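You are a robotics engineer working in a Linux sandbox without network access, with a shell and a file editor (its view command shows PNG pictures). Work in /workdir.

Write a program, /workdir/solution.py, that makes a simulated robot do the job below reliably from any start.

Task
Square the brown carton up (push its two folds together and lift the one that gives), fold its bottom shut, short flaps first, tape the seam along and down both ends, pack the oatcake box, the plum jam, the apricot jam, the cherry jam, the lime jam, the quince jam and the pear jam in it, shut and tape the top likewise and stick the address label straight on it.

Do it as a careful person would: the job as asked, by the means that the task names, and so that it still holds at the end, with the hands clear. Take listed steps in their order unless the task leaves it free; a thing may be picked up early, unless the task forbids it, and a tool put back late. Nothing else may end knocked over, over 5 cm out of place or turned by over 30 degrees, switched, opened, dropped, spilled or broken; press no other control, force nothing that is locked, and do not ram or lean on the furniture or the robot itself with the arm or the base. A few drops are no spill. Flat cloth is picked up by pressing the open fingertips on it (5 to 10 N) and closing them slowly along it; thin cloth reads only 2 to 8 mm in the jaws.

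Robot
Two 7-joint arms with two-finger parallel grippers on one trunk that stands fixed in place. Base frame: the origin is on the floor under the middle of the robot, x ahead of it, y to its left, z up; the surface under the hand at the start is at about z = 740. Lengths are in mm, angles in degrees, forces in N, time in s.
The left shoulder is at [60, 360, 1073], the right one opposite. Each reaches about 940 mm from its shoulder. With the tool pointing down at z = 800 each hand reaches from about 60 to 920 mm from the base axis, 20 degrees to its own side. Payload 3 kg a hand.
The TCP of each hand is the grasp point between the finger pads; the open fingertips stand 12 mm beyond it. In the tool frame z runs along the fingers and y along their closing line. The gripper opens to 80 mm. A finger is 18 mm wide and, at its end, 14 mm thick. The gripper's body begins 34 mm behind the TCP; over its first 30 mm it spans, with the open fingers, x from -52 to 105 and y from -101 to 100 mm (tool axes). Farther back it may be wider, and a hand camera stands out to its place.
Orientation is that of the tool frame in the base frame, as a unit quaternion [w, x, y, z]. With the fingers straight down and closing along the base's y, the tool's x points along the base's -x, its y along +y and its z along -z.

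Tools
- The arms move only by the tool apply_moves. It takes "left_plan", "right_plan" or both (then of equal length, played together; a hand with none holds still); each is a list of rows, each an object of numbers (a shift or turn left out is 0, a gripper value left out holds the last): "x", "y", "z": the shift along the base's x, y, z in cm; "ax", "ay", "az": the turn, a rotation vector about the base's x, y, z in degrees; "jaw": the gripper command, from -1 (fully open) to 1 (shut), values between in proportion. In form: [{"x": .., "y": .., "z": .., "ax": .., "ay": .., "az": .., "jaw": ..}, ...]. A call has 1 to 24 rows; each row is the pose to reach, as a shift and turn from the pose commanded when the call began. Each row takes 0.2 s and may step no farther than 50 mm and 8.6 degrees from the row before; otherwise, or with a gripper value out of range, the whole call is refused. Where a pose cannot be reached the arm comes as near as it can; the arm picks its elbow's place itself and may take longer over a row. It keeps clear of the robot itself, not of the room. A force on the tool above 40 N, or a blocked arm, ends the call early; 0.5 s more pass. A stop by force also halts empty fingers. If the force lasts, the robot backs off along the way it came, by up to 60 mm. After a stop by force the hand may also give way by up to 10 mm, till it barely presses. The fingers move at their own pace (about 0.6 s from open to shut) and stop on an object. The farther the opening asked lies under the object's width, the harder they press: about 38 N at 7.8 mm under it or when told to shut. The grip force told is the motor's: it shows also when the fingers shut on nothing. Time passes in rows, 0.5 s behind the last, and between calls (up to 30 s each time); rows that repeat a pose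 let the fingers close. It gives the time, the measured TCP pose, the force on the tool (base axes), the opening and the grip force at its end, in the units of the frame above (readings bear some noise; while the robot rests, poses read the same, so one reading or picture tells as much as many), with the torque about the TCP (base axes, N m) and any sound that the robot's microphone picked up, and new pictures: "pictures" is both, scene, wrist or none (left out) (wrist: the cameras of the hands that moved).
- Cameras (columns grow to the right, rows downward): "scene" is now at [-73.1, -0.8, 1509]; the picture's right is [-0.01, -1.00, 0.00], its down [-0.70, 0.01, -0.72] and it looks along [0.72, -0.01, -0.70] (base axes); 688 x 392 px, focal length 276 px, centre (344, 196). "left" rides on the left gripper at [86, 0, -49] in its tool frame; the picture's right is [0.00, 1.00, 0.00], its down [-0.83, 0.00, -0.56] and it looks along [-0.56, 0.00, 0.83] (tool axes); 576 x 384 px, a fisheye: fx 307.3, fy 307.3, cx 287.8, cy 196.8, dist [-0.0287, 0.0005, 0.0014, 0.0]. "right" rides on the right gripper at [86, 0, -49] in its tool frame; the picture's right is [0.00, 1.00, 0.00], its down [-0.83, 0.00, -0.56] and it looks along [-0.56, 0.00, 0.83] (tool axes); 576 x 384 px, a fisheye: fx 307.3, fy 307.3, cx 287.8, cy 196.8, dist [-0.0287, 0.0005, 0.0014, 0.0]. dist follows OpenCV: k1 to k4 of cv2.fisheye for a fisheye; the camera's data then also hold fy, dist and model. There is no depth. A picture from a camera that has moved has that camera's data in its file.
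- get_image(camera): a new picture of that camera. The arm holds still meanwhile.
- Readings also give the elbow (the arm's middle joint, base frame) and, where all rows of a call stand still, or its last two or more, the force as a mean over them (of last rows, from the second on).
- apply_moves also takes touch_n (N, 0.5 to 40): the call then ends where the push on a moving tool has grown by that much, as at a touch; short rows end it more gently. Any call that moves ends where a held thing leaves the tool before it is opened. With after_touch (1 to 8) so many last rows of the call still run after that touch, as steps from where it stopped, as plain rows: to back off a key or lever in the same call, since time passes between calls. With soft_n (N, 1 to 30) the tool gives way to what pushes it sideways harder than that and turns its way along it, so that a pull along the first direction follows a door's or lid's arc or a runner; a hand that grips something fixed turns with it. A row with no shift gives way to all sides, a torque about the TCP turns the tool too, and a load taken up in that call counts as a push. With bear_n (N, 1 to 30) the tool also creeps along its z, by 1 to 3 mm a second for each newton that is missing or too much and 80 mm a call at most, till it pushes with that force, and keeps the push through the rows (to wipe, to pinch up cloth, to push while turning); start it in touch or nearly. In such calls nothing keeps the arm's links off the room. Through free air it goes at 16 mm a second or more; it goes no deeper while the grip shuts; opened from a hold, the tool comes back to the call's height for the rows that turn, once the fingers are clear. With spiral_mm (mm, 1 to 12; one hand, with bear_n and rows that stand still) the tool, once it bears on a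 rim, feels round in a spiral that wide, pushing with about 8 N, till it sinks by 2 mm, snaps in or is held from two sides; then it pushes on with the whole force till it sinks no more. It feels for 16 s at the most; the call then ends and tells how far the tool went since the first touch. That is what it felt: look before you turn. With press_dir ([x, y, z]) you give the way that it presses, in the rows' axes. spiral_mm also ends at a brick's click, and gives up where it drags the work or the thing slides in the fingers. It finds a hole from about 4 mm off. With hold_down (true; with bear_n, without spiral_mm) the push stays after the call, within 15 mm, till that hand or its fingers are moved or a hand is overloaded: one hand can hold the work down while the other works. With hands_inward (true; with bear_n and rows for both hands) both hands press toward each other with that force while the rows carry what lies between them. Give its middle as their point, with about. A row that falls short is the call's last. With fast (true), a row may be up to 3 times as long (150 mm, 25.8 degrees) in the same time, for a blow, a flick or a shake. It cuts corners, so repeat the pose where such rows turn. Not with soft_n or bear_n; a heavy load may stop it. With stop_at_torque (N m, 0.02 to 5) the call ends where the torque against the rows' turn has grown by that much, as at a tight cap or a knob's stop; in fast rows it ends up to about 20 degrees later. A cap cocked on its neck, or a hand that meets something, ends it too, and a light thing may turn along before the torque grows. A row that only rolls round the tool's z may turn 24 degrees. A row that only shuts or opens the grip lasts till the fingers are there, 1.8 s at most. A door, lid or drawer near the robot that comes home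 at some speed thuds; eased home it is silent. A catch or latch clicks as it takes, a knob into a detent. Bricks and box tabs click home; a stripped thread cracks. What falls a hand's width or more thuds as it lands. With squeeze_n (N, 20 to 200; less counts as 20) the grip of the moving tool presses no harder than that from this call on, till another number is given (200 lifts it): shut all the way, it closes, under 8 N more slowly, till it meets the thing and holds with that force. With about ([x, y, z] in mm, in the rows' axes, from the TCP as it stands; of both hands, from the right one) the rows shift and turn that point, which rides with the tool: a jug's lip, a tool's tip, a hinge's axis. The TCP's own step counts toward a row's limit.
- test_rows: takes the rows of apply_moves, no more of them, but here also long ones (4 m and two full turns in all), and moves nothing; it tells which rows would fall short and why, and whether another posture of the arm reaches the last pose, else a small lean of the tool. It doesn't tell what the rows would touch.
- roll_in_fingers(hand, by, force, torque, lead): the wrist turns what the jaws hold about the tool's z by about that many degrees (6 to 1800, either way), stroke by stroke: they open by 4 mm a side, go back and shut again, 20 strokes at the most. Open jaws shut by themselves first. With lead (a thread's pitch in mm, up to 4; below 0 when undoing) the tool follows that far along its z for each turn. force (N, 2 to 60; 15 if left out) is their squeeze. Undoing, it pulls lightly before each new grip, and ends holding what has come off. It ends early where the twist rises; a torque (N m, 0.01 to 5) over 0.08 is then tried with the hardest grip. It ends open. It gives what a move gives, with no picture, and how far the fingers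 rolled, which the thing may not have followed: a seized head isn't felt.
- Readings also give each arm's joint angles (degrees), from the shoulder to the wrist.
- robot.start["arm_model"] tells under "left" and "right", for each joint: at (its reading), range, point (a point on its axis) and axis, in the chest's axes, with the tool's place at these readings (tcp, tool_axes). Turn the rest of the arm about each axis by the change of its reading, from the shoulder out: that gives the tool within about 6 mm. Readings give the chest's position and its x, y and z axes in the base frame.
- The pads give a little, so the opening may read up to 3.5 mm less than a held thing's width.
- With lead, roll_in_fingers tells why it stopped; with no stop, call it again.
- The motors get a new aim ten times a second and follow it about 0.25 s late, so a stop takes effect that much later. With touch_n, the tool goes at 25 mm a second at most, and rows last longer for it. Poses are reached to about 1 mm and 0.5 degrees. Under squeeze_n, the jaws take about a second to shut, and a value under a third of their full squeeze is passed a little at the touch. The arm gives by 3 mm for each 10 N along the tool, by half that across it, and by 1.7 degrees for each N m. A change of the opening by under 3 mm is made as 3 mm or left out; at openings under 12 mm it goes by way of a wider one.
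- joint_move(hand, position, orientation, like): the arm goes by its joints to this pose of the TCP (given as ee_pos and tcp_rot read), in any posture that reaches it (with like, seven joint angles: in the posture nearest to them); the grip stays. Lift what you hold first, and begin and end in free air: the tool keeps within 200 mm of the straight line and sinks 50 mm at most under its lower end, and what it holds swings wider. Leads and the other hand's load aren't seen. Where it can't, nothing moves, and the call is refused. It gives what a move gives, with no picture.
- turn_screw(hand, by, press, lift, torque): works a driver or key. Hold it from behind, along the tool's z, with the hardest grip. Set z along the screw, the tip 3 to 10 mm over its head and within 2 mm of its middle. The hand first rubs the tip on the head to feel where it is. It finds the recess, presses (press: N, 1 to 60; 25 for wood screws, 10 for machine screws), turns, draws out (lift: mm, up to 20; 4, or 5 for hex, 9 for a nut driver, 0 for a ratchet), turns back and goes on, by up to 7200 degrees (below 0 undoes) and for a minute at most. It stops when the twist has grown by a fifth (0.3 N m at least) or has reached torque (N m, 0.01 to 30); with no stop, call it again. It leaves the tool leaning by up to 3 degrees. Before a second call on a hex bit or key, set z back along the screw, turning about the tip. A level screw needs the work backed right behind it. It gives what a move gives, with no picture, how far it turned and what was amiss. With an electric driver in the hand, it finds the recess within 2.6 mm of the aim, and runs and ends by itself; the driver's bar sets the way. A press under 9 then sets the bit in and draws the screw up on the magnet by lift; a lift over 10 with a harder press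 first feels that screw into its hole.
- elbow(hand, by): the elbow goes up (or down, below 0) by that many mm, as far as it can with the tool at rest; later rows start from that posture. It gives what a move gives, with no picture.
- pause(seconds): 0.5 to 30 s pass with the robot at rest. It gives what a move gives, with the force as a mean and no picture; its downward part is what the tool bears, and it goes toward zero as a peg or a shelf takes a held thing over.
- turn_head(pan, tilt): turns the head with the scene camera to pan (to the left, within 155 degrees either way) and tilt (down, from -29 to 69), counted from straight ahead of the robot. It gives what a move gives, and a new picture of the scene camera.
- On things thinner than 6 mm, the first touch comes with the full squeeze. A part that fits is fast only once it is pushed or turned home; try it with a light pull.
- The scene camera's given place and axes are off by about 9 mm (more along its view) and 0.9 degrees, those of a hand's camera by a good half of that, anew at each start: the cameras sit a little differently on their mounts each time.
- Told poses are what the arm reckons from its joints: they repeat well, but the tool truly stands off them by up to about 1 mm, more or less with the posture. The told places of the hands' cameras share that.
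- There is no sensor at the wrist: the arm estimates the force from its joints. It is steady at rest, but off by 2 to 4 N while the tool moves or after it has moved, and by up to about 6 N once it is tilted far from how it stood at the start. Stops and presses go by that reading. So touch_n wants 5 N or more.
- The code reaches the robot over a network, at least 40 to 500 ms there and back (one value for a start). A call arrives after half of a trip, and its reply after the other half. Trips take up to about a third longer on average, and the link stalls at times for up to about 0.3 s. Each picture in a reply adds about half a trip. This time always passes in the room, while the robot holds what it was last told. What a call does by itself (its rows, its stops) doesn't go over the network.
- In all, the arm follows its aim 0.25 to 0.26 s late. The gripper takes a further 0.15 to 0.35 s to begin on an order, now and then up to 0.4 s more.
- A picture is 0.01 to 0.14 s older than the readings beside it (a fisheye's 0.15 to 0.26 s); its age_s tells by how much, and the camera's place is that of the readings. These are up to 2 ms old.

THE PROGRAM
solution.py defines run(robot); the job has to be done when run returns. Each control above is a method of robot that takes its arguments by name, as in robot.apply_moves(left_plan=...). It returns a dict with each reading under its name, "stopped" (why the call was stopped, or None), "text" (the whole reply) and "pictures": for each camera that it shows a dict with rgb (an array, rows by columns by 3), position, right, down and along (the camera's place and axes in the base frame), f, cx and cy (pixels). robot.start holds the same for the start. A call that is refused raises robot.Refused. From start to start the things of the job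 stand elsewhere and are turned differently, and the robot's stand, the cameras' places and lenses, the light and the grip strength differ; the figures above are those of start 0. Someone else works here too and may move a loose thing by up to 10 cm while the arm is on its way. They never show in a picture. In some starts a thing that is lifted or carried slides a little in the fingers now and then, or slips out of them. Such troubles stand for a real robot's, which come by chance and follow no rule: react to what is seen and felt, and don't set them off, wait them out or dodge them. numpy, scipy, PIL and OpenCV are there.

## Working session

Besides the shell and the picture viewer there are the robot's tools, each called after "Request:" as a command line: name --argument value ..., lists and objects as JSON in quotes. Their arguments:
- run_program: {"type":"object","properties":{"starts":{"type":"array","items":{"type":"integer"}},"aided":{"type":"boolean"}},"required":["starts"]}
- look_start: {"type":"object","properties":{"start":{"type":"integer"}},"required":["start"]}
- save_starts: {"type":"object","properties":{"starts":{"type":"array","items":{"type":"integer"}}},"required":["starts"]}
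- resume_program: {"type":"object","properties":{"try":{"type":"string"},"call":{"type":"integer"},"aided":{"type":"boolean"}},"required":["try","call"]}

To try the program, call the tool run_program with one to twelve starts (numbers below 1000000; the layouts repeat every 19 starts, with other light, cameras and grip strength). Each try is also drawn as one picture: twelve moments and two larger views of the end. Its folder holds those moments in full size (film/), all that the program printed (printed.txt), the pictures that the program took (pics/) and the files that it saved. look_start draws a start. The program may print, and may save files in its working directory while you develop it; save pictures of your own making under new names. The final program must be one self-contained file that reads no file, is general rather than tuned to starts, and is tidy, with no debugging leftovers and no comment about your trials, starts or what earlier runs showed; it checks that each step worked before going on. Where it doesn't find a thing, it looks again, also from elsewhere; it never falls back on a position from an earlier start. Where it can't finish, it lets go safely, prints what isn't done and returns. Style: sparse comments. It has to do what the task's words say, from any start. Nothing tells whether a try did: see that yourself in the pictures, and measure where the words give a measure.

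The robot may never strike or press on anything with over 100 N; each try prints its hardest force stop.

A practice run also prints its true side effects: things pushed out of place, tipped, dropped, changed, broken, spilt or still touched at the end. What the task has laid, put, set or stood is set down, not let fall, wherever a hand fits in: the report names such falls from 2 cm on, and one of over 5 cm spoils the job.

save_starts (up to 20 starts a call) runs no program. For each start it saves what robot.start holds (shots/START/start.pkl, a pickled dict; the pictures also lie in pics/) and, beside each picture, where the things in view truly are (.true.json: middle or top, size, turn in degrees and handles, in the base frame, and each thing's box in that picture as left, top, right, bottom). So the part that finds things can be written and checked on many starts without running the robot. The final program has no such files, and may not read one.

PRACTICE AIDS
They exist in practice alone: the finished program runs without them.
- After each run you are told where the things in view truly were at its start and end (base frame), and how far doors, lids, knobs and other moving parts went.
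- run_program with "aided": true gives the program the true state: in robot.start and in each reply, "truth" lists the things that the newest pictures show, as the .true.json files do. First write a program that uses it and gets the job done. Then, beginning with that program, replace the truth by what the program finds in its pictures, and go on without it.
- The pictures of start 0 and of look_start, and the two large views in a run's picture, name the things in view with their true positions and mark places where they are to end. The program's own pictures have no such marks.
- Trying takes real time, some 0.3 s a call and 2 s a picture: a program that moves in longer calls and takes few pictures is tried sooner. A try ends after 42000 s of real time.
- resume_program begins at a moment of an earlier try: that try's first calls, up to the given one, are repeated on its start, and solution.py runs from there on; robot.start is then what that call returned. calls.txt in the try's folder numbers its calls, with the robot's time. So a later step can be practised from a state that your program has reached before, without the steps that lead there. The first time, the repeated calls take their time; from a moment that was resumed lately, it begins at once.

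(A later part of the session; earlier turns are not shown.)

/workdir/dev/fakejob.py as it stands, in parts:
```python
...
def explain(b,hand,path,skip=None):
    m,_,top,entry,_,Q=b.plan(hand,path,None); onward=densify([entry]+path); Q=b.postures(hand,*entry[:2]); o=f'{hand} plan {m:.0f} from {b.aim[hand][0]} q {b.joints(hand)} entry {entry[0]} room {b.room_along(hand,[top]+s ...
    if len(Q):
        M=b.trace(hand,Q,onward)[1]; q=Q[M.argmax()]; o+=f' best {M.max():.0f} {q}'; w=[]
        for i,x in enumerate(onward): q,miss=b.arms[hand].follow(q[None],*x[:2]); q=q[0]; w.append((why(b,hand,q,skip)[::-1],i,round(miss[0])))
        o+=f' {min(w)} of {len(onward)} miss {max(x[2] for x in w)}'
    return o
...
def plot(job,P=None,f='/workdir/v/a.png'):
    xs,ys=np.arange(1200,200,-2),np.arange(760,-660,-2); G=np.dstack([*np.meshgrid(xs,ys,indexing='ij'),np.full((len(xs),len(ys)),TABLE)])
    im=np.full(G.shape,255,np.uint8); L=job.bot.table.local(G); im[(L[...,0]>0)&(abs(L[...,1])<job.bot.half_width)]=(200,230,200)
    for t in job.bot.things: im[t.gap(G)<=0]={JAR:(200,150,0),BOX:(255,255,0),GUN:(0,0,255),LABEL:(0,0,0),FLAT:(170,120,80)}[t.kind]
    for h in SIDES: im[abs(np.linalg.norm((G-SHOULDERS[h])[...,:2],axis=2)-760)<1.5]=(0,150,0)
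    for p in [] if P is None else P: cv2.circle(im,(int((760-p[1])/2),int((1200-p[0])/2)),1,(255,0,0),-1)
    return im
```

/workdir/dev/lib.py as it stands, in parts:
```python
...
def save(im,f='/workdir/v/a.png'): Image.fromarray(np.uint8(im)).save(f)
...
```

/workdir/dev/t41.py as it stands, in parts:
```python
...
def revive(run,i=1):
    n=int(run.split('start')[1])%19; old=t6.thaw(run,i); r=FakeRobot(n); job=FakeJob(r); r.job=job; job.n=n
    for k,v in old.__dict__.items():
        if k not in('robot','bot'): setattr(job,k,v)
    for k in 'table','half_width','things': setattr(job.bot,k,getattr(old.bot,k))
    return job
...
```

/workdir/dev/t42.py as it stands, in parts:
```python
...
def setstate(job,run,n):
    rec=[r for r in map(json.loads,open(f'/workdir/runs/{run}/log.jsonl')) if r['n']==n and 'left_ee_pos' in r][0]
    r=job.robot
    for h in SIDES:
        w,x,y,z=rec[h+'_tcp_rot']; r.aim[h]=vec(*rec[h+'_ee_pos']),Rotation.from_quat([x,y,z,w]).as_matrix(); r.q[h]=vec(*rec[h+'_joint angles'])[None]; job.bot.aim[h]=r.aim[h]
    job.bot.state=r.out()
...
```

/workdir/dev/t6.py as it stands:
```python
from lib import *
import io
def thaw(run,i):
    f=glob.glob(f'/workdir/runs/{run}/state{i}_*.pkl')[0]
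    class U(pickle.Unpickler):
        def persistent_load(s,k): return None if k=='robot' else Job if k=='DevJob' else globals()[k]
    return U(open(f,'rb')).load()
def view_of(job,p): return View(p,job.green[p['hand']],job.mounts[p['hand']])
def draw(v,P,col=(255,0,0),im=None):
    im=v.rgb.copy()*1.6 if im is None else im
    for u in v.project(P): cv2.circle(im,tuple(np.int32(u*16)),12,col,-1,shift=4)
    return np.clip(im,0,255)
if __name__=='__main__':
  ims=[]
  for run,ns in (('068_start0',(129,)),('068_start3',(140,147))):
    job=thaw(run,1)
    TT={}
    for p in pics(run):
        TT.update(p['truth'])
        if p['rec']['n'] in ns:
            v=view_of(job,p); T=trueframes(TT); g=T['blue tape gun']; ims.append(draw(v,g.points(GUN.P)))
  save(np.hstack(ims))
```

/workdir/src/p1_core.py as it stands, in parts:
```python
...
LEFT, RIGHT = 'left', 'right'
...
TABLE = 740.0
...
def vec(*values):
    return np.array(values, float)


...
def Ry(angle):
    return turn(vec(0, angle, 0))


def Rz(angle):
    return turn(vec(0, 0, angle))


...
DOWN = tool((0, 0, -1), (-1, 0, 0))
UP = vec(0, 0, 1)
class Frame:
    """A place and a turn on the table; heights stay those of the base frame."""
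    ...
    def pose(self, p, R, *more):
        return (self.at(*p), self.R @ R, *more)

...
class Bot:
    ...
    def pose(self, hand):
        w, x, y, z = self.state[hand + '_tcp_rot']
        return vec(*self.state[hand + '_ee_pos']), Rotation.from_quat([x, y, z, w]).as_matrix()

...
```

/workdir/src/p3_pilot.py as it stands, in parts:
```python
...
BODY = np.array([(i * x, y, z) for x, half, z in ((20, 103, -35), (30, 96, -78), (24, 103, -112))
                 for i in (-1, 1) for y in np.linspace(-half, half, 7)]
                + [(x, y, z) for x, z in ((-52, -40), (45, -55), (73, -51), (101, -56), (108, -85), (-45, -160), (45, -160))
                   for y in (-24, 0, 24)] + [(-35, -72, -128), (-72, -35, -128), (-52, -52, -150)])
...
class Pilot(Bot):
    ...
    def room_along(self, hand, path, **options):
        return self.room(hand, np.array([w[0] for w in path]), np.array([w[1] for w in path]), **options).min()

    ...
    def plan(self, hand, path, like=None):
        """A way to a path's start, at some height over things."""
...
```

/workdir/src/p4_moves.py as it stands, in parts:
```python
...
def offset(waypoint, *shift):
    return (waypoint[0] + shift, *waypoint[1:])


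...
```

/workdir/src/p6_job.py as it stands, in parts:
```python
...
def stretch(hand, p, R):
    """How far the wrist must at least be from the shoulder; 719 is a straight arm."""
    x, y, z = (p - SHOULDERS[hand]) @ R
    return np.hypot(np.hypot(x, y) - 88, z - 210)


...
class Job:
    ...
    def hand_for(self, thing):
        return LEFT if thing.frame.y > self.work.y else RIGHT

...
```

```bash
cd /workdir/src; cat p2_view.py; cat x_up.py dbg.py; cat ../dev/t42.py
```

```text
# ---------------------------------------------------------------- cameras

def ramp(value, zero, one):
    return np.clip((value - zero) / (one - zero), 0, 1)


def log_colours(rgb):
    """Redness and blueness against green, and brightness."""
    r, g, b = np.log(cv2.GaussianBlur(rgb, (0, 0), .7) + 3).transpose(2, 0, 1)
    return np.dstack([r - g, b - g, g])


def table_colour(picture):
    """The largest greenish surface in a picture; all colours are judged against it."""
    colours = log_colours(cv2.blur(np.asarray(picture['rgb'], np.float32), (5, 5))).reshape(-1, 3)
    colours = colours[colours[:, 2] > 3.8]
    green = np.median(colours[colours[:, 0] < np.percentile(colours[:, 0], 8)], 0)
    for _ in range(4):
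        green = np.median(colours[(abs(colours - green)[:, :2] < .05).all(1)], 0)
    return green


COLOURS = {
    'green': lambda r, b, light: ramp(abs(r), .11, .06) * ramp(b, .12, .06) * ramp(light, -1.5, -1.2),
    'solid': lambda r, b, light: ramp(np.hypot(r, b), .08, .16),
    'gold': lambda r, b, light: np.maximum(ramp(r, .14, .26) * ramp(b, -.3, -.42) * ramp(b, -1.05, -.9),
                                           ramp(light, .45, .6) * ramp(b - r, -.08, -.2)),
    'yellow': lambda r, b, light: ramp(r, .1, .22) * ramp(b, -.75, -.98),
    'brown': lambda r, b, light: ramp(r - b / 2, .2, .36) * ramp(b, -.95, -.75),
    'blue': lambda r, b, light: ramp(b - r / 2, .22, .42),
    'white': lambda r, b, light: ramp(light, -.05, .25) * ramp(b, -.02, .05) * ramp(r, .03, .1),
}


class View:
    """A picture with its camera; mount is the camera's true shift and turn from its told place."""

    def __init__(self, picture, green, mount):
        self.rgb = np.asarray(picture['rgb'], np.float32)
        self.colours = (log_colours(self.rgb) - green).astype(np.float32)
        self.fields = {}
        self.focal = vec(picture['f'], picture.get('fy', picture['f']))
        self.centre = vec(picture['cx'], picture['cy'])
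        self.dist = picture['dist'] if picture.get('model') == 'fisheye' else None
        self.told = vec(*picture['position']), Rotation.from_matrix(
            np.c_[picture['right'], picture['down'], picture['along']]).as_matrix()
        self.seat(mount)
        self.clear = np.ones(self.rgb.shape[:2], np.float32)
        if self.dist is not None:
            v, u = np.indices(self.clear.shape)
            off = abs(u - self.centre[0])
            self.clear[(v > self.centre[1] + 58) & (off > 75) | (np.hypot(off, v - self.centre[1]) > 310)] = 0

    def seat(self, mount):
        self.position = self.told[0] + self.told[1] @ mount[:3]
        self.axes = self.told[1] @ turn(mount[3:])

    def bend(self, t):
        return 1 + sum(k * t ** (2 * i + 2) for i, k in enumerate(self.dist))

    def project(self, P):
        Q = (P - self.position) @ self.axes
        if self.dist is None:
            return self.centre + self.focal * Q[..., :2] / np.maximum(Q[..., 2:], 1e-6)
        r = np.hypot(Q[..., :1], Q[..., 1:2]) + 1e-9
        t = np.arctan2(r, Q[..., 2:])
        return self.centre + self.focal * Q[..., :2] * t * self.bend(np.minimum(t, 1.4)) / r

    def rays(self, pixels):
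        flat = (pixels - self.centre) / self.focal
        t = r = np.linalg.norm(flat, axis=-1, keepdims=True) + 1e-9
        for _ in range(4):
            t = r / self.bend(t)
        return np.concatenate([flat / r * np.sin(t), np.cos(t)], -1) @ self.axes.T

    def field(self, colour):
        if colour not in self.fields:
            self.fields[colour] = COLOURS[colour](*self.colours.transpose(2, 0, 1)).astype(np.float32)
        return self.fields[colour]

    def edges(self, pixels, outward, colour, reach):
        """Where a colour ends along these lines in the picture, and how clearly."""
        steps = np.arange(-reach - 4, reach + 4.1, .5)
        lines = pixels[:, None] + outward[:, None] * steps[:, None]
        profile = sample(self.field(colour), lines)
        drop = cv2.filter2D(profile, -1, vec(*[1] * 6, 0, 0, 0, *[-1] * 6)[None] / 6) - abs(steps) / reach / 12
        drop[:, abs(steps) > reach] = -1
        rough = drop.argmax(1)
        rows = np.arange(len(pixels))
        change = np.linalg.norm(np.gradient(cv2.blur(sample(self.rgb, lines), (3, 1)), axis=1), axis=2)
        weights = change ** 3 * np.exp(-((steps - steps[rough, None]) / 2) ** 2) + 1e-9
        found = pixels + outward * ((weights @ steps) / weights.sum(1))[:, None]
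        return found, drop[rows, rough] * sample(self.clear, found[None])[0]


def sample(image, pixels):
    pixels = pixels.astype(np.float32)
    return cv2.remap(image, pixels[..., 0], pixels[..., 1], cv2.INTER_LINEAR)


def overhead(views, colour, frame, xs, ys, z):
    """A map of one colour at one height, the mean of all views, and where it is seen at all."""
    P = frame.points(np.dstack([*np.meshgrid(xs, ys), np.full((len(ys), len(xs)), z)]))
    total, seen = 0, 0
    for view in views:
        pixels, rays = view.project(P), view.position - P
        weight = sample(view.clear, pixels) * ramp(rays[..., 2] / np.linalg.norm(rays, axis=2), .2, .9) ** 2
        total, seen = total + weight * sample(view.field(colour), pixels), seen + weight
    return (total / np.maximum(seen, 1e-3)).astype(np.float32), seen > 1e-3


def normals(view, P, along, out):
    """The picture's unit directions across an edge, pointing to the side of out."""
    pixels = view.project(P)
    across = (view.project(P + along) - pixels) @ np.array([[0, 1], [-1, 0]])
    across *= np.sign(((view.project(P + out) - pixels) * across).sum(1, keepdims=True))
    return pixels, across / (np.linalg.norm(across, axis=1, keepdims=True) + 1e-9)


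# ---------------------------------------------------------------- things on the table

def disc(x, y, z, radius):
    N = np.array([vec(cos(a), sin(a), 0) for a in range(0, 360, 10)])
    return vec(x, y, z) + radius * N, N


def oblong(x, y, z, length, width, trim=5):
    P, N = [], []
    for angle, half, side in ((0, length, width), (90, width, length), (180, length, width), (270, width, length)):
        for t in np.linspace(trim - side / 2, side / 2 - trim, max(3, min(24, int(side / 5)))):
            P.append(vec(x, y, z) + Rz(angle) @ vec(half / 2, t, 0))
            N.append(Rz(angle)[:, 0])
    return np.array(P), np.array(N)


class Kind:
    """How a thing looks from above (rims of one colour) and the room it takes.

    A rim that is not flat counts only where it faces away from the camera.
    A block is (x, y, half length, half width, corner radius, top)."""

    def __init__(self, name, colour, rims, flat, yaws, blocks):
        self.name, self.colour, self.rims, self.yaws, self.blocks = name, colour, rims, yaws, blocks
        self.P, self.N = (np.concatenate(parts) for parts in zip(*rims))
        self.rim = np.concatenate([np.full(len(rim[0]), k) for k, rim in enumerate(rims)])
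        self.flat = np.array(flat)[self.rim]
        self.top = self.P[:, 2].mean()

    def stencil(self, yaw, cell):
        half = int(np.linalg.norm(self.P[:, :2], axis=1).max() / cell) + 6
        mask = np.zeros((2 * half + 1,) * 2, np.uint8)
        for P, _ in self.rims:
            cv2.fillPoly(mask, [np.int32(((P @ Rz(yaw).T)[:, :2] / cell + half) * 16)], 1, shift=4)
        inner = cv2.erode(mask, np.ones((3, 3)))
        ring = cv2.dilate(mask, np.ones((9, 9))) - cv2.dilate(mask, np.ones((3, 3)))
        return (inner / inner.sum() - ring / ring.sum()).astype(np.float32)

    def scores(self, views, frame, xs, ys):
        plan, _ = overhead(views, self.colour, frame, xs, ys, self.top)
        return np.array([cv2.filter2D(plan, -1, self.stencil(yaw, xs[1] - xs[0]), borderType=cv2.BORDER_CONSTANT)
                         for yaw in self.yaws])

    def search(self, views, frame, length, width, count=1, cell=3):
        """The best places for it in an oblong round a frame, as (score, frame)."""
        xs, ys = np.arange(-length / 2, length / 2, cell), np.arange(-width / 2, width / 2, cell)
        scores, found = self.scores(views, frame, xs, ys), []
        for _ in range(count):
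            k, j, i = np.unravel_index(scores.argmax(), scores.shape)
            found.append((float(scores[k, j, i]), frame.moved(xs[i], ys[j], self.yaws[k])))
            scores[:, np.hypot(*np.meshgrid(xs - xs[i], ys - ys[j])) < 42] = -1
        return found

    def sightings(self, view, frame, reach):
        """Rim points with the pixels where they are seen; which points these are, and which were looked for."""
        P, N = frame.points(self.P), self.N @ frame.R.T
        pixels, outward = normals(view, P, np.cross(UP, N), N)
        rays = P - view.position
        rays /= np.linalg.norm(rays, axis=1, keepdims=True)
        due = (self.flat | ((rays * N).sum(1) > -.05)) & (rays[:, 2] < -.3) & (sample(view.clear, pixels[None])[0] > .9)
        found, strength = view.edges(pixels, outward, self.colour, reach)
        good = due & (strength > .4)
        return (self.P[good], found[good], outward[good]), good, due

    def fit(self, views, frame, reaches=(10, 5, 3)):
        """Moves a frame onto the rims in the pictures. Gives it, or None unless each rim matches."""
        for reach in reaches:
            seen, good, due = zip(*(self.sightings(view, frame, reach) for view in views))
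            if np.sum(good) < 8:
                return None
            result = least_squares(
                lambda x: np.concatenate([misses(view, frame.moved(*x), *s) for view, s in zip(views, seen)]),
                np.zeros(3 if len(self.yaws) > 1 else 2), loss='cauchy', f_scale=reach / 4)
            frame = frame.moved(*result.x)
        on, near, wanted = self.rim[np.nonzero(good)[1]], abs(result.fun) < 2.2, self.rim[np.nonzero(due)[1]]
        return frame if all(near[on == k].sum() > max(4, (wanted == k).sum() / 2) for k in range(len(self.rims))) else None


class Fallen(Kind):
    """A jar on its side, with its lid toward x: a solid oblong that ends in a bar of gold."""

    def scores(self, *args):
        return np.minimum(super().scores(*args), FALLEN_LID.scores(*args))


def misses(view, frame, P, found, outward):
    return ((view.project(frame.points(P)) - found) * outward).sum(1)


JAR_TOP, BOX_TOP, LABEL_TOP = TABLE + 64, TABLE + 60, TABLE + 75
JAR = Kind('jar', 'gold', [disc(0, 0, JAR_TOP, 22.1)], [False], [0], [(0, 0, 0, 0, 25, JAR_TOP)])
FALLEN = Fallen('jar', 'solid', [oblong(3, 0, TABLE + 25, 56, 44)], [True], range(-180, 180, 6), [(0, 0, 32, 25, 0, TABLE + 50)])
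FALLEN_LID = Kind('lid', 'gold', [oblong(28, 0, TABLE + 25, 10, 40, 1)], [True], FALLEN.yaws, [])
BOX = Kind('oatcake box', 'yellow', [oblong(0, 0, BOX_TOP, 100, 40)], [False], range(-90, 90, 5),
           [(0, 0, 50, 20, 0, BOX_TOP)])
LABEL = Kind('label', 'white', [oblong(0, 0, LABEL_TOP, 114, 76)], [True], range(-90, 90, 5),
             [(26, 0, 59, 60, 0, LABEL_TOP), (0, 0, 57, 38, 0, LABEL_TOP)])
STUCK_LABEL = Kind('label', 'white', [oblong(0, 0, TABLE + 105, 114, 76)], [True], range(-90, 90, 5), [])
GUN = Kind('tape gun', 'blue', [oblong(-44.4, 0, TABLE + 43.7, 131, 21, 7), disc(79, 27, TABLE + 55, 37)], [False, True],
           range(-180, 180, 5),
           [(-46, 0, 64, 11, 0, TABLE + 45), (79, 26, 0, 0, 55, TABLE + 58), (155, -25, 30, 10, 12, TABLE + 55)])
FLAT = Kind('flat carton', 'brown', [oblong(0, 0, TABLE + 9, 268, 410)], [False], range(-60, 60, 2),
            [(0, 0, 136, 205, 0, TABLE + 14)])


class Thing:
    def __init__(self, kind, frame):
        self.kind, self.frame, self.name, self.blocks = kind, frame, kind.name, kind.blocks

    def corners(self):
        return np.array([(x + i * (length + radius * .85), y + j * (width + radius * .85), z)
                         for x, y, length, width, radius, top in self.blocks
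                         for i in (-1, 0, 1) for j in (-1, 0, 1) for z in (TABLE, top)])

    def gap(self, P):
        Q = self.frame.local(P)
        gap = np.inf
        for x, y, length, width, radius, top in self.blocks:
            beside = np.linalg.norm(np.maximum(abs(Q[..., :2] - (x, y)) - (length, width), 0), axis=-1) - radius
            over = Q[..., 2] - top
            gap = np.minimum(gap, np.where((beside > 0) & (over > 0), np.hypot(beside, over), np.maximum(beside, over)))
        return gap


def find_table(views):
    """The frame at the middle of the table's near edge, with x into the table, and its half width."""
    xs, ys = np.arange(-200, 1500, 5), np.arange(-1300, 1300, 5)
    plan, _ = overhead(views, 'green', BASE, xs, ys, TABLE)
    mask = cv2.morphologyEx(np.uint8(cv2.blur(plan, (3, 3)) > .5), cv2.MORPH_OPEN, np.ones((7, 7)))
    _, parts, stats, _ = cv2.connectedComponentsWithStats(mask)
    j, i = np.nonzero((stats[:, cv2.CC_STAT_AREA] > 1500)[parts] & (mask > 0))
    if not len(i):
        raise Trouble('no table in sight')
    P = np.c_[xs[i], ys[j], 0 * i]
    rect = cv2.minAreaRect(np.float32(P[:, :2]))
    frame = Frame(0, 0, wrap(rect[2], 90, about=bearing(rect[0])))
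    low, high = frame.local(P).min(0), frame.local(P).max(0)
    return frame.moved(low[0], (low[1] + high[1]) / 2), (high[1] - low[1]) / 2


def calibrate(views, jars):
    """Finds how each hand's camera sits on its mount from the jars' lids, seen from all sides."""
    hands = list(views)
    spread = np.tile(vec(4, 4, 4, .4, .4, .4), len(hands))
    x = np.r_[0 * spread, np.ravel([(f.x, f.y) for f in jars])]

    def place(x):
        for hand, mount in zip(hands, x[:len(spread)].reshape(-1, 6)):
            for view in views[hand]:
                view.seat(mount)
        return [Frame(*xy, 0) for xy in x[len(spread):].reshape(-1, 2)]

    def residuals(x):
        frames = place(x)
        return np.concatenate([x[:len(spread)] / spread] + [misses(view, frames[k], *s) / 2 for view, k, s in seen])

    seen = []
    for view in sum(views.values(), []):
        for k, rough in enumerate(jars):
            score, frame = JAR.search([view], rough, 96, 96)[0]
            frame = JAR.fit([view], frame) if score > .5 and frame.distance(rough) < 22 else None
            if frame is not None:
                seen.append((view, k, JAR.sightings(view, frame, 3)[0]))
    for scale in (5, .7):
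        x = least_squares(residuals, x, loss='cauchy', f_scale=scale, x_scale='jac').x
    place(x)
    return dict(zip(hands, x[:len(spread)].reshape(-1, 6)))


JAMS = {'plum': (.30, .08, -1.35), 'apricot': (.42, -.40, -.83), 'cherry': (.53, -.03, -1.15),
        'lime': (-.03, -.40, -.64), 'quince': (.60, -.16, -.96), 'pear': (.19, -.41, -.42)}


def name_jams(views, jars):
    """Names the jars by the colour under their lids, and gives them in the order of packing."""
    costs = []
    for jar in jars:
        P, N = disc(jar.frame.x, jar.frame.y, JAR_TOP - 19, 24)
        colours = [np.mean(list(JAMS.values()), 0)]
        for view in views:
            rays = (view.position - P) / np.linalg.norm(view.position - P, axis=1, keepdims=True)
            pixels = view.project(P)[None]
            seen = ((rays * N).sum(1) > .4) & (rays[:, 2] > .55) & (sample(view.clear, pixels)[0] > .9)
            colours += list(sample(view.colours, pixels)[0][seen])
        costs.append((((np.median(colours, 0) - list(JAMS.values())) * (1, 1, .4)) ** 2).sum(1))
    jars = [jars[i] for i in linear_sum_assignment(np.transpose(costs))[1]]
    for jar, name in zip(jars, JAMS):
        jar.name = name + ' jam'
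    return jars


def drive(robot,first,last,state=None,n=0):
    r=Spy(robot,191); job=thaw(state,r); bot=job.bot
    for h in SIDES: bot.aim[h]=bot.pose(h)
    T={'plum':(823,432),'apricot':(570,243),'cherry':(602,351),'lime':(583,-328),'quince':(601,-499),'pear':(701,-299)} if abs(job.goods[1].frame.x-765)<9 else {'plum':(636,365),'apricot':(623,539),'cherry':(671,243),'lime':(618,-308),'quince':(636,-392),'pear':(767,-287)}
    for jar in job.goods[1:]: jar.frame=Frame(*T[jar.name[:-4]],0)
    for jar in job.goods[1:]:
        hand=job.hand_for(jar)
        try:
            job.handle(hand,lambda: job.look_for(hand,jar)); job.look_at(hand,jar.frame,960,50,0); print(jar.name,jar.frame.origin,r.T[jar.name])
        except Trouble as e:
            print(jar.name,e,jar.frame.origin,jar.frame.yaw)
            if job.held: break
# ---- development only
import json, sys, time, pickle, traceback, os, copy
np.set_printoptions(precision=1,suppress=True,linewidth=220)
class Spy:
    def __init__(s,r,n=0): s.r=r; s.start=r.start; s.Refused=r.Refused; s.n=n; s.tag=''; s.truth={}; s.T={}; s.log=open('log.jsonl','w')
    def say(s,*a):
        s.log.write(json.dumps(dict(call='say',n=s.n,tag=s.tag,text=' '.join(map(str,a))))+'\n'); s.log.flush()
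    def __getattr__(s,name):
        f=getattr(s.r,name)
        def call(**k):
            try: out=f(**k)
            except s.Refused as e: s.say('REFUSED',name,e); raise
            s.n+=1
            rec={a:v for a,v in out.items() if a not in('pictures','text')}; rec.update(n=s.n,call=name,tag=s.tag)
            fr=[x for x in traceback.extract_stack()[:-1] if x.filename.endswith('solution.py')]
            rec['where']='>'.join(f'{x.name}:{x.lineno}' for x in fr if x.name not in('run','<lambda>','send','<module>','<listcomp>','drive'))
            note=' / '.join(l for l in out['text'].split('\n') if l.strip() and not l.startswith(('time_s','left_','right_','chest','head','truth','stops so far','picture')) and 'joints allow' not in l)
            rec['note']=note
            if name=='get_image':
                s.truth[k['camera']]={t['name']:t for t in out.get('truth') or []}; s.T.update(s.truth[k['camera']]); p=out['pictures'][k['camera']]
                rec['camera']=k['camera']; rec['pic']={a:v for a,v in p.items() if a!='rgb'}
                rec['file']=f"p{s.n:03d}_{k['camera']}.png"; cv2.imwrite(rec['file'],np.asarray(p['rgb'])[...,::-1]); rec['note']=''
            else: rec.pop('truth',None)
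            s.log.write(json.dumps(rec,default=lambda a:np.asarray(a).tolist())+'\n'); s.log.flush()
            return out
        return call
def oracle(T,shape,angles,old):
    C={k[13:]:v for k,v in T.items() if k.startswith('brown carton')}
    ang=[C[k]['now'] if 'back' not in k else 180-C[k]['now'] for k in ('left wall','right wall','back wall') if k in C]
    W={k:vec(*C[k]['centre']) for k in ('left wall','right wall') if k in C}
    if len(W)==2: c=(W['left wall']+W['right wall'])/2; f=Frame(*c[:2],bearing(W['left wall']-W['right wall'])-90)
    else:
        k=next(iter(W)); ax=[C[n]['axis'] for n in C if n.endswith('flap') and n.startswith(('left','right'))]
        yaw=wrap(bearing(ax[0]),180) if ax else old.yaw
        f=Frame(*W[k][:2],yaw).moved(0,-122 if k[0]=='l' else 122)
    if shape is lying: return f,ang[:1],ang[:1]
    part=' bottom flap' if shape is BOTTOM_UP else ' top flap'
    names=('left','right')+(('back','front') if shape is BOTTOM_UP else ('front','back'))
    return f,[C[n+part]['now'] if n+part in C else a for n,a in zip(names,angles)],ang[:1]
ORACLE=False
def trueframe(T,thing):
    n={'label':'address label','tape gun':'blue tape gun','flat carton':'brown carton'}.get(thing.name,thing.name)
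    if n not in T: return None
    t=T[n]
    if thing.kind is LABEL: return Frame(*t['centre'][:2],t['yaw']+90)
    if thing.kind is GUN: return Frame(*t['handles'][0][:2],t['yaw']).moved(50,0)
    if thing.kind is FLAT: return Frame(*t['centre'][:2],t['yaw']+90).moved(0,-85)
    return Frame(*t['centre'][:2],t['yaw'])
class DevJob(Job):
    def refind(s,thing,views,*a):
        old=thing.frame; ok=Job.refind(s,thing,views,*a); t=trueframe(s.robot.T,thing); f=thing.frame
        e=None if t is None else vec(*t.local(f.origin)[:2],0 if thing.kind is JAR else wrap(f.yaw-t.yaw,180))
        s.robot.say('REFIND' if not ok or f.distance(old)>5 or e is not None and abs(e).max()>2.5 else 'refind',thing.name,ok,'moved',round(f.distance(old),1),'err',e); return ok
    def fit_carton(s,shape,angles,choices=()):
        r=s.robot; T={}
        for h in SIDES: T.update(r.truth.get(h,{}))
        try: tr=oracle(T,shape,angles,s.carton.frame) if T else None
        except Exception: tr=None
        got=Job.fit_carton(s,shape,angles,choices)
        d=lambda f:(round(f.x,1),round(f.y,1),round(f.yaw,1))
        r.say('CARTON',{lying:'lying',TOP_UP:'top',BOTTOM_UP:'bottom'}[shape],2,'guess',d(s.carton.frame),[round(a) for a in angles],'got',d(got[0]),[round(a) for a in got[1]],round(float(got[2]),2),*(('true',d(tr[0]),[round(a) for a in tr[1]],tr[2]) if tr else ()))
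        return got
def freeze(job):
    K={JAR:'JAR',BOX:'BOX',LABEL:'LABEL',GUN:'GUN',FLAT:'FLAT'}
    class P(pickle.Pickler):
        def persistent_id(s,o):
            if isinstance(o,Kind): return K[o]
            if o is job.robot: return 'robot'
            if isinstance(o,type) and o.__name__ in globals() and globals()[o.__name__] is o and o.__module__!='numpy' and not o.__module__.startswith('scipy'): return o.__name__
    import io; f=io.BytesIO(); st=job.bot.state; job.bot.state=None; job.views=[]; P(f).dump(job); job.bot.state=st; return f.getvalue()
def thaw(data,robot):
    class U(pickle.Unpickler):
        def persistent_load(s,k): return robot if k=='robot' else globals()[k]
    import io; job=U(io.BytesIO(data)).load(); job.bot.state=robot.start; return job
def drive(robot,first=0,last=99,state=None,n=0):
    r=Spy(robot,n); job=DevJob(r) if state is None else thaw(state,r); t0=time.time()
    for i,(name,step) in enumerate(job.steps()):
        if not first<=i<=last: continue
        r.tag=name; r.say('STEP',i,name,'wall',round(time.time()-t0))
        if i: open(f'state{i}_{r.n}.pkl','wb').write(freeze(job))
        try: step()
        except Exception as e:
            w='>'.join(f'{x.name}:{x.lineno}' for x in traceback.extract_tb(e.__traceback__)[1:])
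            print('FAIL',i,name,r.n,w,repr(e)[:300]); r.say('FAIL',w,repr(e)); 
            for h in SIDES: r.get_image(camera=h)
            return job
        if i==0: r.say('THINGS',[(t.name[:5],round(t.frame.x),round(t.frame.y),round(t.frame.yaw)) for t in job.bot.things],'table',round(job.bot.table.x),round(job.bot.table.y),round(job.bot.table.yaw,1),job.bot.half_width)
    open(f'state{i+1 if last==99 else last+1}_{r.n}.pkl','wb').write(freeze(job))
    print('done',r.n,round(time.time()-t0)); return job
from t41 import *
def setstate(job,run,n):
    rec=[r for r in map(json.loads,open(f'/workdir/runs/{run}/log.jsonl')) if r['n']==n and 'left_ee_pos' in r][0]
    r=job.robot
    for h in SIDES:
        w,x,y,z=rec[h+'_tcp_rot']; r.aim[h]=vec(*rec[h+'_ee_pos']),Rotation.from_quat([x,y,z,w]).as_matrix(); r.q[h]=vec(*rec[h+'_joint angles'])[None]; job.bot.aim[h]=r.aim[h]
    job.bot.state=r.out()
def place(job,**k):
    for name,p in k.items():
        t=next(t for t in job.bot.things if t.name.startswith(name)); t.frame=Frame(*p[:2],p[2] if len(p)>2 else t.frame.yaw)
    return t
if __name__=='__main__':
    job=revive('082_start30'); setstate(job,'082_start30',73); pear=place(job,lime=(615,-395),quince=(748,-371),oat=(759,457,0),cherry=(639,409),pear=(731,-205))
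    bot=job.bot; hand=RIGHT; print(bot.joints(hand),bot.aim[hand][0])
    c=job.choose(hand,[(pear.frame,g) for g in grasps(JAR,(0,15,-15,30,-30,42,-42,-52))],pear); print(c)
    print(explain(bot,hand,[pear.frame.pose(*offset(grasps(JAR,[0])[0],0,0,z)) for z in (45,0,45)]))
    print(why(bot,hand,bot.joints(hand),None))
```

```bash
cd /workdir/dev; cat t41.py fake.py fakejob.py mc.py; python3 lg.py 086_start19 | cut -c1-220 | head -70
```

```text
# dry run from a real run's survey: t41.py RUN last [name x y]...
from fake import *
import t6
def revive(run,i=1):
    n=int(run.split('start')[1])%19; old=t6.thaw(run,i); r=FakeRobot(n); job=FakeJob(r); r.job=job; job.n=n
    for k,v in old.__dict__.items():
        if k not in('robot','bot'): setattr(job,k,v)
    for k in 'table','half_width','things': setattr(job.bot,k,getattr(old.bot,k))
    return job
if __name__=='__main__':
    job=revive(sys.argv[1]); a=sys.argv[3:]
    for name,x,y in zip(a[::3],a[1::3],a[2::3]):
        t=next(t for t in job.bot.things if t.name.startswith(name)); t.frame=Frame(float(x),float(y),t.frame.yaw)
    op=job.put_on_table; ims=[plot(job,job.squaring_zone())]; print(job.slide,job.work.__dict__)
    def put(hand,*frames):
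        t=job.held[hand][0]; a=t.frame
        try: return op(hand,*frames)
        finally: print(t.name,round(a.x),round(a.y),'->',round(t.frame.x),round(t.frame.y))
    job.put_on_table=put
    try:
        for i,(name,step) in enumerate(job.steps()):
            if i: step()
            if i==int(sys.argv[2]): break
    except Trouble as e: print(name,e)
    print(job.robot.warn[:6])
    ims.append(plot(job,np.r_[job.gun_zone(),job.tumbling_zone(job.work,TURN_OVER)])); save(np.hstack(ims))
# offline kinematic dry run of the whole job on a saved layout
from lib import *
import sys,traceback
class Refused(Exception): pass
class FakeRobot:
    Refused=Refused
    def __init__(s,n):
        s.start=pickle.load(open(f'/workdir/shots/{n}/start.pkl','rb')); s.st={k:v for k,v in s.start.items() if k!='pictures'}
        ch=vec(*s.start['chest position']); s.arms={h:Arm(s.start['arm_model'][h],ch) for h in SIDES}
        s.q={h:vec(*s.st[h+'_joint angles'])[None] for h in SIDES}; s.aim={}
        for h in SIDES:
            w,x,y,z=s.st[h+'_tcp_rot']; s.aim[h]=vec(*s.st[h+'_ee_pos']),Rotation.from_quat([x,y,z,w]).as_matrix()
        s.t=0; s.n=0; s.job=None; s.minw={h:0 for h in SIDES}; s.warn=[]
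    def out(s,text=''):
        for h in SIDES:
            p,R=s.aim[h]; x,y,z,w=Rotation.from_matrix(R).as_quat()
            s.st[h+'_ee_pos']=list(p); s.st[h+'_tcp_rot']=[w,x,y,z]; s.st[h+'_joint angles']=list(s.q[h][0])
        s.st['left_contact_force']=[0,15,9]; s.st['right_contact_force']=[0,-15,0]
        s.n+=1; return {**s.st,'text':text,'stopped':None,'pictures':{}}
    def where(s): return '>'.join(f'{x.name}:{x.lineno}' for x in traceback.extract_stack() if ('p6_' in x.filename or x.name=='travel' and 'p3_' in x.filename) and x.name not in('<lambda>','<genexpr>','handle','errand','begin'))
    def apply_moves(s,left_plan=None,right_plan=None,**o):
        text=''; plans={h:p for h,p in ((LEFT,left_plan),(RIGHT,right_plan)) if p}; base=dict(s.aim); n=len(next(iter(plans.values()))); assert 1<=n<=24
        for i in range(n):
            for h,plan in plans.items():
                r=plan[i]; p=base[h][0]+10*vec(r['x'],r['y'],r['z']); R=turn(vec(r['ax'],r['ay'],r['az']))@base[h][1]
                assert norm(p-s.aim[h][0])<50.01 and norm(rotvec(R@s.aim[h][1].T))<8.61,'row too long'
                s.q[h],miss=s.arms[h].follow(s.q[h],p,R,4); s.aim[h]=p,R
                if miss[0]>8: s.warn.append(f'miss {miss[0]:.0f} {h} {s.where()}')
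                m=s.job.bot.margin(h,s.q[h])[0]
                if m<0: s.warn.append(f'links {m:.0f} {why(s.job.bot,h,s.q[h][0],None)[0]} {h} {s.where()}')
                s.st[h+'_gripper_width']=max(40*(1-r['jaw']),s.minw[h] if r['jaw']>.99 else 0)
            P={h:s.aim[h][0]+hand_points(s.st[h+'_gripper_width'])@s.aim[h][1].T for h in SIDES}
            d=np.linalg.norm(P[LEFT][:,None]-P[RIGHT],axis=2).min()
            if d<12: s.warn.append(f'hands {d:.0f} {s.where()}')
            for h in plans:
                for t in s.job.bot.things:
                    if t is not s.job.carton and t is not s.target and t.gap(P[h]).min()<3: s.warn.append(f'near {t.name} {t.gap(P[h]).min():.0f} {h} {s.where()}')
        s.t+=.2*n+.8; return s.out(text)
    def joint_move(s,hand,position,orientation,like):
        w,x,y,z=orientation; s.aim[hand]=vec(*position),Rotation.from_quat([x,y,z,w]).as_matrix()
        s.q[hand],_=s.arms[hand].follow(vec(*like)[None],*s.aim[hand],10); s.t+=5; s.jm=getattr(s,'jm',0)+1; return s.out()
    def elbow(s,hand,by): s.warn.append('elbow '+s.where()); return s.out()
    def pause(s,seconds): s.t+=seconds; return s.out()
    target=None
def layout(n):
    T={}
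    for f in glob.glob(f'/workdir/shots/{n}/pics/*.true.json'):
        for t in json.load(open(f))['things']: T[t['name']]=t
    return T
exec(open('/workdir/dev/fakejob.py').read())
def dry(n,last=99):
    r=FakeRobot(n); job=FakeJob(r); r.job=job; job.n=n; res=[]
    for i,(name,step) in enumerate(job.steps()):
        if i>last: break
        t=time.time()
        try: step()
        except Exception as e:
            res.append(f"FAIL {name} {'>'.join(f'{x.name}:{x.lineno}' for x in traceback.extract_tb(e.__traceback__)[1:])} {e}"); break
    seen={}
    for w in [w for w in r.warn if not(w.startswith('hands') and int(w.split()[1])>=5)]: seen.setdefault(' '.join(x for x in w.split() if not x.lstrip('-').isdigit()),w)
    return f"{n}: t={r.t:.0f} calls={r.n} jm={getattr(r,'jm',0)} moved={getattr(job,'puts',0)} "+'\n    '.join(res+list(seen.values())[:8])
if __name__=='__main__':
    from multiprocessing import Pool
    ns=list(map(int,sys.argv[1:])) or range(19)
    with Pool(min(len(ns),os.cpu_count())) as p:
        for o in p.imap(dry,ns): print(o,flush=True)
import lib
def _req(c,m):
    if not c and any(k in m for k in ('safe way','out of reach','no place','no room')): raise Trouble(m)
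lib.require=_req; lib.lies_flat_at=lambda *a:True; lib.tape_gaps=lambda *a:0; lib.LABEL.fit=lambda *a:None
class FakeJob(Job):
    carton=None
    def look(s,*hands): s.robot.t+=1; return [None]*len(hands)
    def survey(s):
        b=s.bot; T={}
        for m in [int(x) for x in os.listdir('/workdir/shots') if int(x)%19==s.n]: T.update(layout(m))
        F=trueframes(T)
        for k,d in (('left wall',-120),('back wall',85)):
            if 'brown carton '+k in T: W=T['brown carton '+k]; F['brown carton']=Frame(*W['centre'][:2],wrap(bearing(W['axis'])-180)).moved(0,d)
        G={3:(861,-356,-1),7:(879,-380,-7),11:(946,-294,22),13:(835,-279,13),14:(856,-295,4)}.get(s.n,(834,-371+(100 if s.n in(4,8) else 0),10))
        F['blue tape gun']=Frame(*G).moved(-43,-17)
        b.table,b.half_width=find_table([View(p,table_colour(p),np.zeros(6)) for p in s.robot.start['pictures'].values()])
        for x,y,z,yaw,pitch in SURVEY: b.travel({h:[(vec(x,k*y,z),Rz(k*yaw)@Ry(pitch)@DOWN,80)] for h,k in SIDES.items()},b.table)
        s.box,s.label,s.gun,s.carton=(Thing(k,F[n]) for k,n in((BOX,'oatcake box'),(LABEL,'address label'),(GUN,'blue tape gun'),(FLAT,'brown carton')))
        s.label.frame=s.label.frame.moved(0,0,wrap(s.label.frame.yaw,180)-s.label.frame.yaw); s.carton.frame=Frame(s.carton.frame.x,s.carton.frame.y,wrap(s.carton.frame.yaw))
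        jars=[]
        for n in JAMS: t=Thing(JAR,Frame(F[n+' jam'].x,F[n+' jam'].y,0)); t.name=n+' jam'; jars.append(t)
        b.things=[s.box,s.label,s.gun,s.carton]+jars; s.goods=[s.box]+jars; s.settle()
    def refind(s,thing,*a):
        s.robot.target=thing
        for h in SIDES: s.robot.minw[h]={JAR:49,BOX:39,GUN:22}.get(thing.kind,0)
        return True
    def look_over(s): s.bot.travel({h:[(vec(40,k*310,1050),DOWN,80)] for h,k in SIDES.items()},s.bot.table)
    def fit_carton(s,shape,angles,choices=()): return s.carton.frame,angles,1
    def find_stuck_label(s): s.inspect(TOP_UP,SHUT); return s.carton.frame.moved(44,30,90 if s.n%2 else -90)
    def put_on_table(s,*a,**k): s.puts=getattr(s,'puts',0)+1; return Job.put_on_table(s,*a,**k)
def why(b,hand,q,skip):
    P,r=b.arms[hand].links(q[None]); o={'slack%d'%np.minimum(q-b.arms[hand].low,b.arms[hand].high-q).argmin():3*b.arms[hand].slack(q[None])[0],'trunk':np.hypot(P[0,:,0],P[0,:,1]).min()-190,'table':(P[0,:,2]-TABLE-r).min(),'wall':((b.half_width+15-abs(b.table.local(P)[0,:,1]))-r).min()}
    for t in [t for t in b.things if t is not skip]: g=t.gap(P)[0]-r; o[t.name+str(g.argmin())]=g.min()
    k=min(o,key=o.get); return k,round(o[k])
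def explain(b,hand,path,skip=None):
    m,_,top,entry,_,Q=b.plan(hand,path,None); onward=densify([entry]+path); Q=b.postures(hand,*entry[:2]); o=f'{hand} plan {m:.0f} from {b.aim[hand][0]} q {b.joints(hand)} entry {entry[0]} room {b.room_along(hand,[top]+swing(hand,top,entry)):.0f} n={len(Q)}'
    if len(Q):
        M=b.trace(hand,Q,onward)[1]; q=Q[M.argmax()]; o+=f' best {M.max():.0f} {q}'; w=[]
        for i,x in enumerate(onward): q,miss=b.arms[hand].follow(q[None],*x[:2]); q=q[0]; w.append((why(b,hand,q,skip)[::-1],i,round(miss[0])))
        o+=f' {min(w)} of {len(onward)} miss {max(x[2] for x in w)}'
    return o
_travel=Pilot.travel
def travel(b,paths,frame=BASE,like=None,detour=False,skip=None):
    try: return _travel(b,paths,frame,like,detour)
    except Trouble as e:
        raise Trouble(str(e)+''.join('\n      '+explain(b,h,[frame.pose(*w) for w in p],skip) for h,p in paths.items()))
Pilot.travel=travel
_choose=Job.choose
def choose(s,hand,options,thing):
    c=_choose(s,hand,options,thing)
    if c is None and len(options)<=4:
        for f,g in options[:2]:
            p,R,o=f.pose(*g)
            s.robot.warn.insert(0,f"CHOOSE {thing.name} room{s.bot.room_along(hand,[(p+UP*z,R) for z in (0,20,50,100)],opening=o,skip=thing):.0f} stretch{norm(p-210*R[:,2]-SHOULDERS[hand]):.0f} "+explain(s.bot,hand,[f.pose(*offset(g,0,0,z)) for z in (45,0,45)]))
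    return c
FakeJob.choose=choose
if os.environ.get('V'):
  _t2=Pilot.travel
  def travel2(b,paths,frame=BASE,like=None,detour=False):
    for h,p in paths.items():
        w=b.plan(h,[frame.pose(*x) for x in p],like)
        if w.arc or len(w.postures):
            import lib; A=lib.AMPLE; lib.AMPLE=-999; m0=b.plan(h,[frame.pose(*x) for x in p],None).margin; lib.AMPLE=A
            print(h[0],'arc' if w.arc else 'JM ',b.robot.where()[-40:],'%.0f->%.0f'%(m0,w.margin),b.joints(h).round(),w.postures[0].round() if len(w.postures) else len(w.arc))
    return _t2(b,paths,frame,like,detour)
  Pilot.travel=travel2

def plot(job,P=None,f='/workdir/v/a.png'):
    xs,ys=np.arange(1200,200,-2),np.arange(760,-660,-2); G=np.dstack([*np.meshgrid(xs,ys,indexing='ij'),np.full((len(xs),len(ys)),TABLE)])
    im=np.full(G.shape,255,np.uint8); L=job.bot.table.local(G); im[(L[...,0]>0)&(abs(L[...,1])<job.bot.half_width)]=(200,230,200)
    for t in job.bot.things: im[t.gap(G)<=0]={JAR:(200,150,0),BOX:(255,255,0),GUN:(0,0,255),LABEL:(0,0,0),FLAT:(170,120,80)}[t.kind]
    for h in SIDES: im[abs(np.linalg.norm((G-SHOULDERS[h])[...,:2],axis=2)-760)<1.5]=(0,150,0)
    for p in [] if P is None else P: cv2.circle(im,(int((760-p[1])/2),int((1200-p[0])/2)),1,(255,0,0),-1)
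    return im
# Monte Carlo dry runs: mc.py first_seed count [layouts]
from fake import *
class NoisyRobot(FakeRobot):
    def apply_moves(s,left_plan=None,right_plan=None,**o):
        for h,plan in ((LEFT,left_plan),(RIGHT,right_plan)):
            if plan and len(plan)>4 and max(abs(plan[-1][k]) for k in 'xyz')>8:
                q=s.q[h].copy(); q[0,2]+=s.rng.normal()*4; q2,miss=s.arms[h].follow(q,*s.aim[h],6)
                if miss[0]<.5: s.q[h]=q2
        return FakeRobot.apply_moves(s,left_plan,right_plan,**o)
class NoisyJob(FakeJob):
    def settle(s):
        rng=s.robot.rng; b=s.bot
        for t in b.things: t.frame=t.frame.moved(*rng.normal(size=2)*1.2,rng.normal()*.5)
        b.table=b.table.moved(*rng.normal(size=2)*3,rng.normal()*.4); b.half_width+=rng.normal()*2
        s.victim=s.goods[rng.integers(7)] if rng.random()<.8 else None; s.what=''
        Job.settle(s)
    def refind(s,thing,*a):
        if thing is s.victim:
            s.victim=None; rng=s.robot.rng; b=s.bot
            for _ in range(30):
                a=rng.uniform(0,360); d=rng.uniform(30,100); f=Frame(thing.frame.x+d*cos(a),thing.frame.y+d*sin(a),thing.frame.yaw+rng.normal()*15)
                P=f.points(thing.corners()[::2])
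                if b.gap(P,thing).min()>12 and b.table.local(P)[:,0].min()>10:
                    s.what=f'{thing.name} {thing.frame.x:.0f} {thing.frame.y:.0f} {f.x:.0f} {f.y:.0f} {f.yaw:.0f}'; thing.frame=f; break
        return FakeJob.refind(s,thing)
LAY=[n for n in range(19) if n!=5]
def make(seed,n):
    r=NoisyRobot(n); r.rng=np.random.default_rng(seed); job=NoisyJob(r); r.job=job; job.n=n; return r,job
def one(a):
    seed,n=a; r,job=make(seed,n); res=[]
    for i,(name,step) in enumerate(job.steps()):
        try: step()
        except Exception as e:
            res.append(f"FAIL {name} {'>'.join(f'{x.name}:{x.lineno}' for x in traceback.extract_tb(e.__traceback__)[1:] if 'p6' in x.filename)} {e}"); break
    seen={}
    for w in [w for w in r.warn if not(w.startswith('hands') and int(w.split()[1])>=5) and not w.startswith(('CHOOSE','elbow')) and not(w.startswith('links') and int(w.split()[1])>-12)]: seen.setdefault(' '.join(x for x in w.split() if not x.lstrip('-').isdigit()),w)
    return f"{seed} L{n}: t={r.t:.0f} jm={getattr(r,'jm',0)} moved={getattr(job,'puts',0)} [{job.what}] "+'\n    '.join(res+list(seen.values())[:4])
if __name__=='__main__':
    from multiprocessing import Pool
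    a,c=map(int,sys.argv[1:3]); lay=list(map(int,sys.argv[3:])) or LAY
    with Pool(2) as p:
        for o in p.imap(one,[(s,lay[s%len(lay)]) for s in range(a,a+c)]): print(o,flush=True)
```

```bash
cd /workdir/dev; cat > t45.py <<'E'
from t42 import *
job=revive('085_start19'); setstate(job,'085_start19',191); bot=job.bot
T={'plum':(823,432),'apricot':(570,245),'cherry':(605,354),'lime':(583,-328),'quince':(604,-500),'pear':(701,-299)}
for jar in job.goods[1:]: jar.frame=Frame(*T[jar.name[:-4]],0)
print([(t.name,round(t.frame.x),round(t.frame.y),round(t.frame.yaw)) for t in bot.things], bot.table.__dict__, bot.half_width)
for name,yaw in (('apricot',90),('cherry',-174),('quince',180)):
    jar=next(t for t in job.goods if t.name.startswith(name)); jar.frame=Frame(jar.frame.x,jar.frame.y,yaw); hand=job.hand_for(jar)
    for lean,y in ((48,0),(35,180),(25,180),(0,0),(0,180)):
        g=(vec(12, 0, TABLE + 25), Ry(lean) @ Rz(y) @ DOWN, 68); p,R,o=jar.frame.pose(*g)
        print(name,lean,y,'room %.0f'%bot.room_along(hand, [(p + UP * z, R) for z in (0, 20, 50, 100)], opening=o, skip=jar),'table %.0f'%((p + BODY @ R.T)[:, 2].min() - TABLE - 10),'stretch %.0f'%stretch(hand,p,R),'plan %.0f'%bot.plan(hand, [jar.frame.pose(*offset(g, 0, 0, z)) for z in (45, 0, 45)]).margin)
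h=LEFT; print(explain(bot,h,[(vec(760,432,960),DOWN,80)]))
save(plot(job))
E
OMP_NUM_THREADS=1 python3 t45.py; tail -5 /workdir/runs/086_start19/printed.txt; ls /workdir/runs | tail -12
```

```text
[('oatcake box', 719, 251, 57), ('label', 845, 296, 0), ('tape gun', 794, -396, 10), ('flat carton', 720, -17, 0), ('cherry jam', 605, 354, 0), ('quince jam', 604, -500, 0), ('plum jam', 823, 432, 0), ('lime jam', 583, -328, 0), ('pear jam', 701, -299, 0), ('apricot jam', 570, 245, 0)] {'x': 525.0, 'y': -14.99999999999998, 'yaw': 2.220446049250313e-15, 'origin': array([525., -15.,   0.]), 'R': array([[ 1., -0.,  0.],
       [ 0.,  1.,  0.],
       [ 0.,  0.,  1.]])} 600.0
apricot 48 0 room -6 table 3 stretch 452 plan 5
apricot 35 180 room -11 table 3 stretch 442 plan 7
apricot 25 180 room -11 table 23 stretch 438 plan 15
apricot 0 0 room 11 table 50 stretch 443 plan 18
apricot 0 180 room 11 table 50 stretch 443 plan 32
cherry 48 0 room -20 table 3 stretch 393 plan 5
cherry 35 180 room -22 table 3 stretch 388 plan -0
cherry 25 180 room -16 table 23 stretch 396 plan 9
cherry 0 0 room -4 table 50 stretch 456 plan 8
cherry 0 180 room -4 table 50 stretch 456 plan 7
quince 48 0 room 27 table 3 stretch 404 plan 36
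quince 35 180 room 27 table 3 stretch 404 plan 27
quince 25 180 room 27 table 23 stretch 414 plan 40
quince 0 0 room 27 table 50 stretch 472 plan 28
quince 0 180 room 27 table 50 stretch 472 plan 29
left plan -10 from [ 520.2  289.7 1060. ] q [ 130.9   22.9 -125.9  134.1   20.7   61.7   -7.4] entry [760. 432. 960.] room 65 n=96 best 104 [ 41.9  62.4 -73.8  83.2  60.   79.1 -34.3] ((104, 'wall'), 0, 0) of 2 miss 0
apricot jam the apricot jam has fallen out of reach [569.8 244.8   0. ] 90.0
cherry jam the cherry jam has fallen out of reach [604.9 353.5   0. ] -174.0
lime jam [ 584. -375.    0.] {'name': 'lime jam', 'centre': [584.0, -375.0, 772.0], 'size': [50.0, 50.0, 64.0], 'yaw': -152.0, 'tilt': 0, 'foot_top_z': [740.0, 804.0]}
quince jam the quince jam has fallen out of reach [ 603.9 -499.8    0. ] -180.0
pear jam [ 680. -315.    0.] {'name': 'pear jam', 'centre': [681.0, -314.0, 772.0], 'size': [50.0, 50.0, 64.0], 'yaw': -105.0, 'tilt': 0, 'foot_top_z': [740.0, 804.0]}
084_start21
084_start23
084_start29
084_start30
084_start33
084_start34
084_start36
085_start19
085_start21
085_start26
085_start36
086_start19
```

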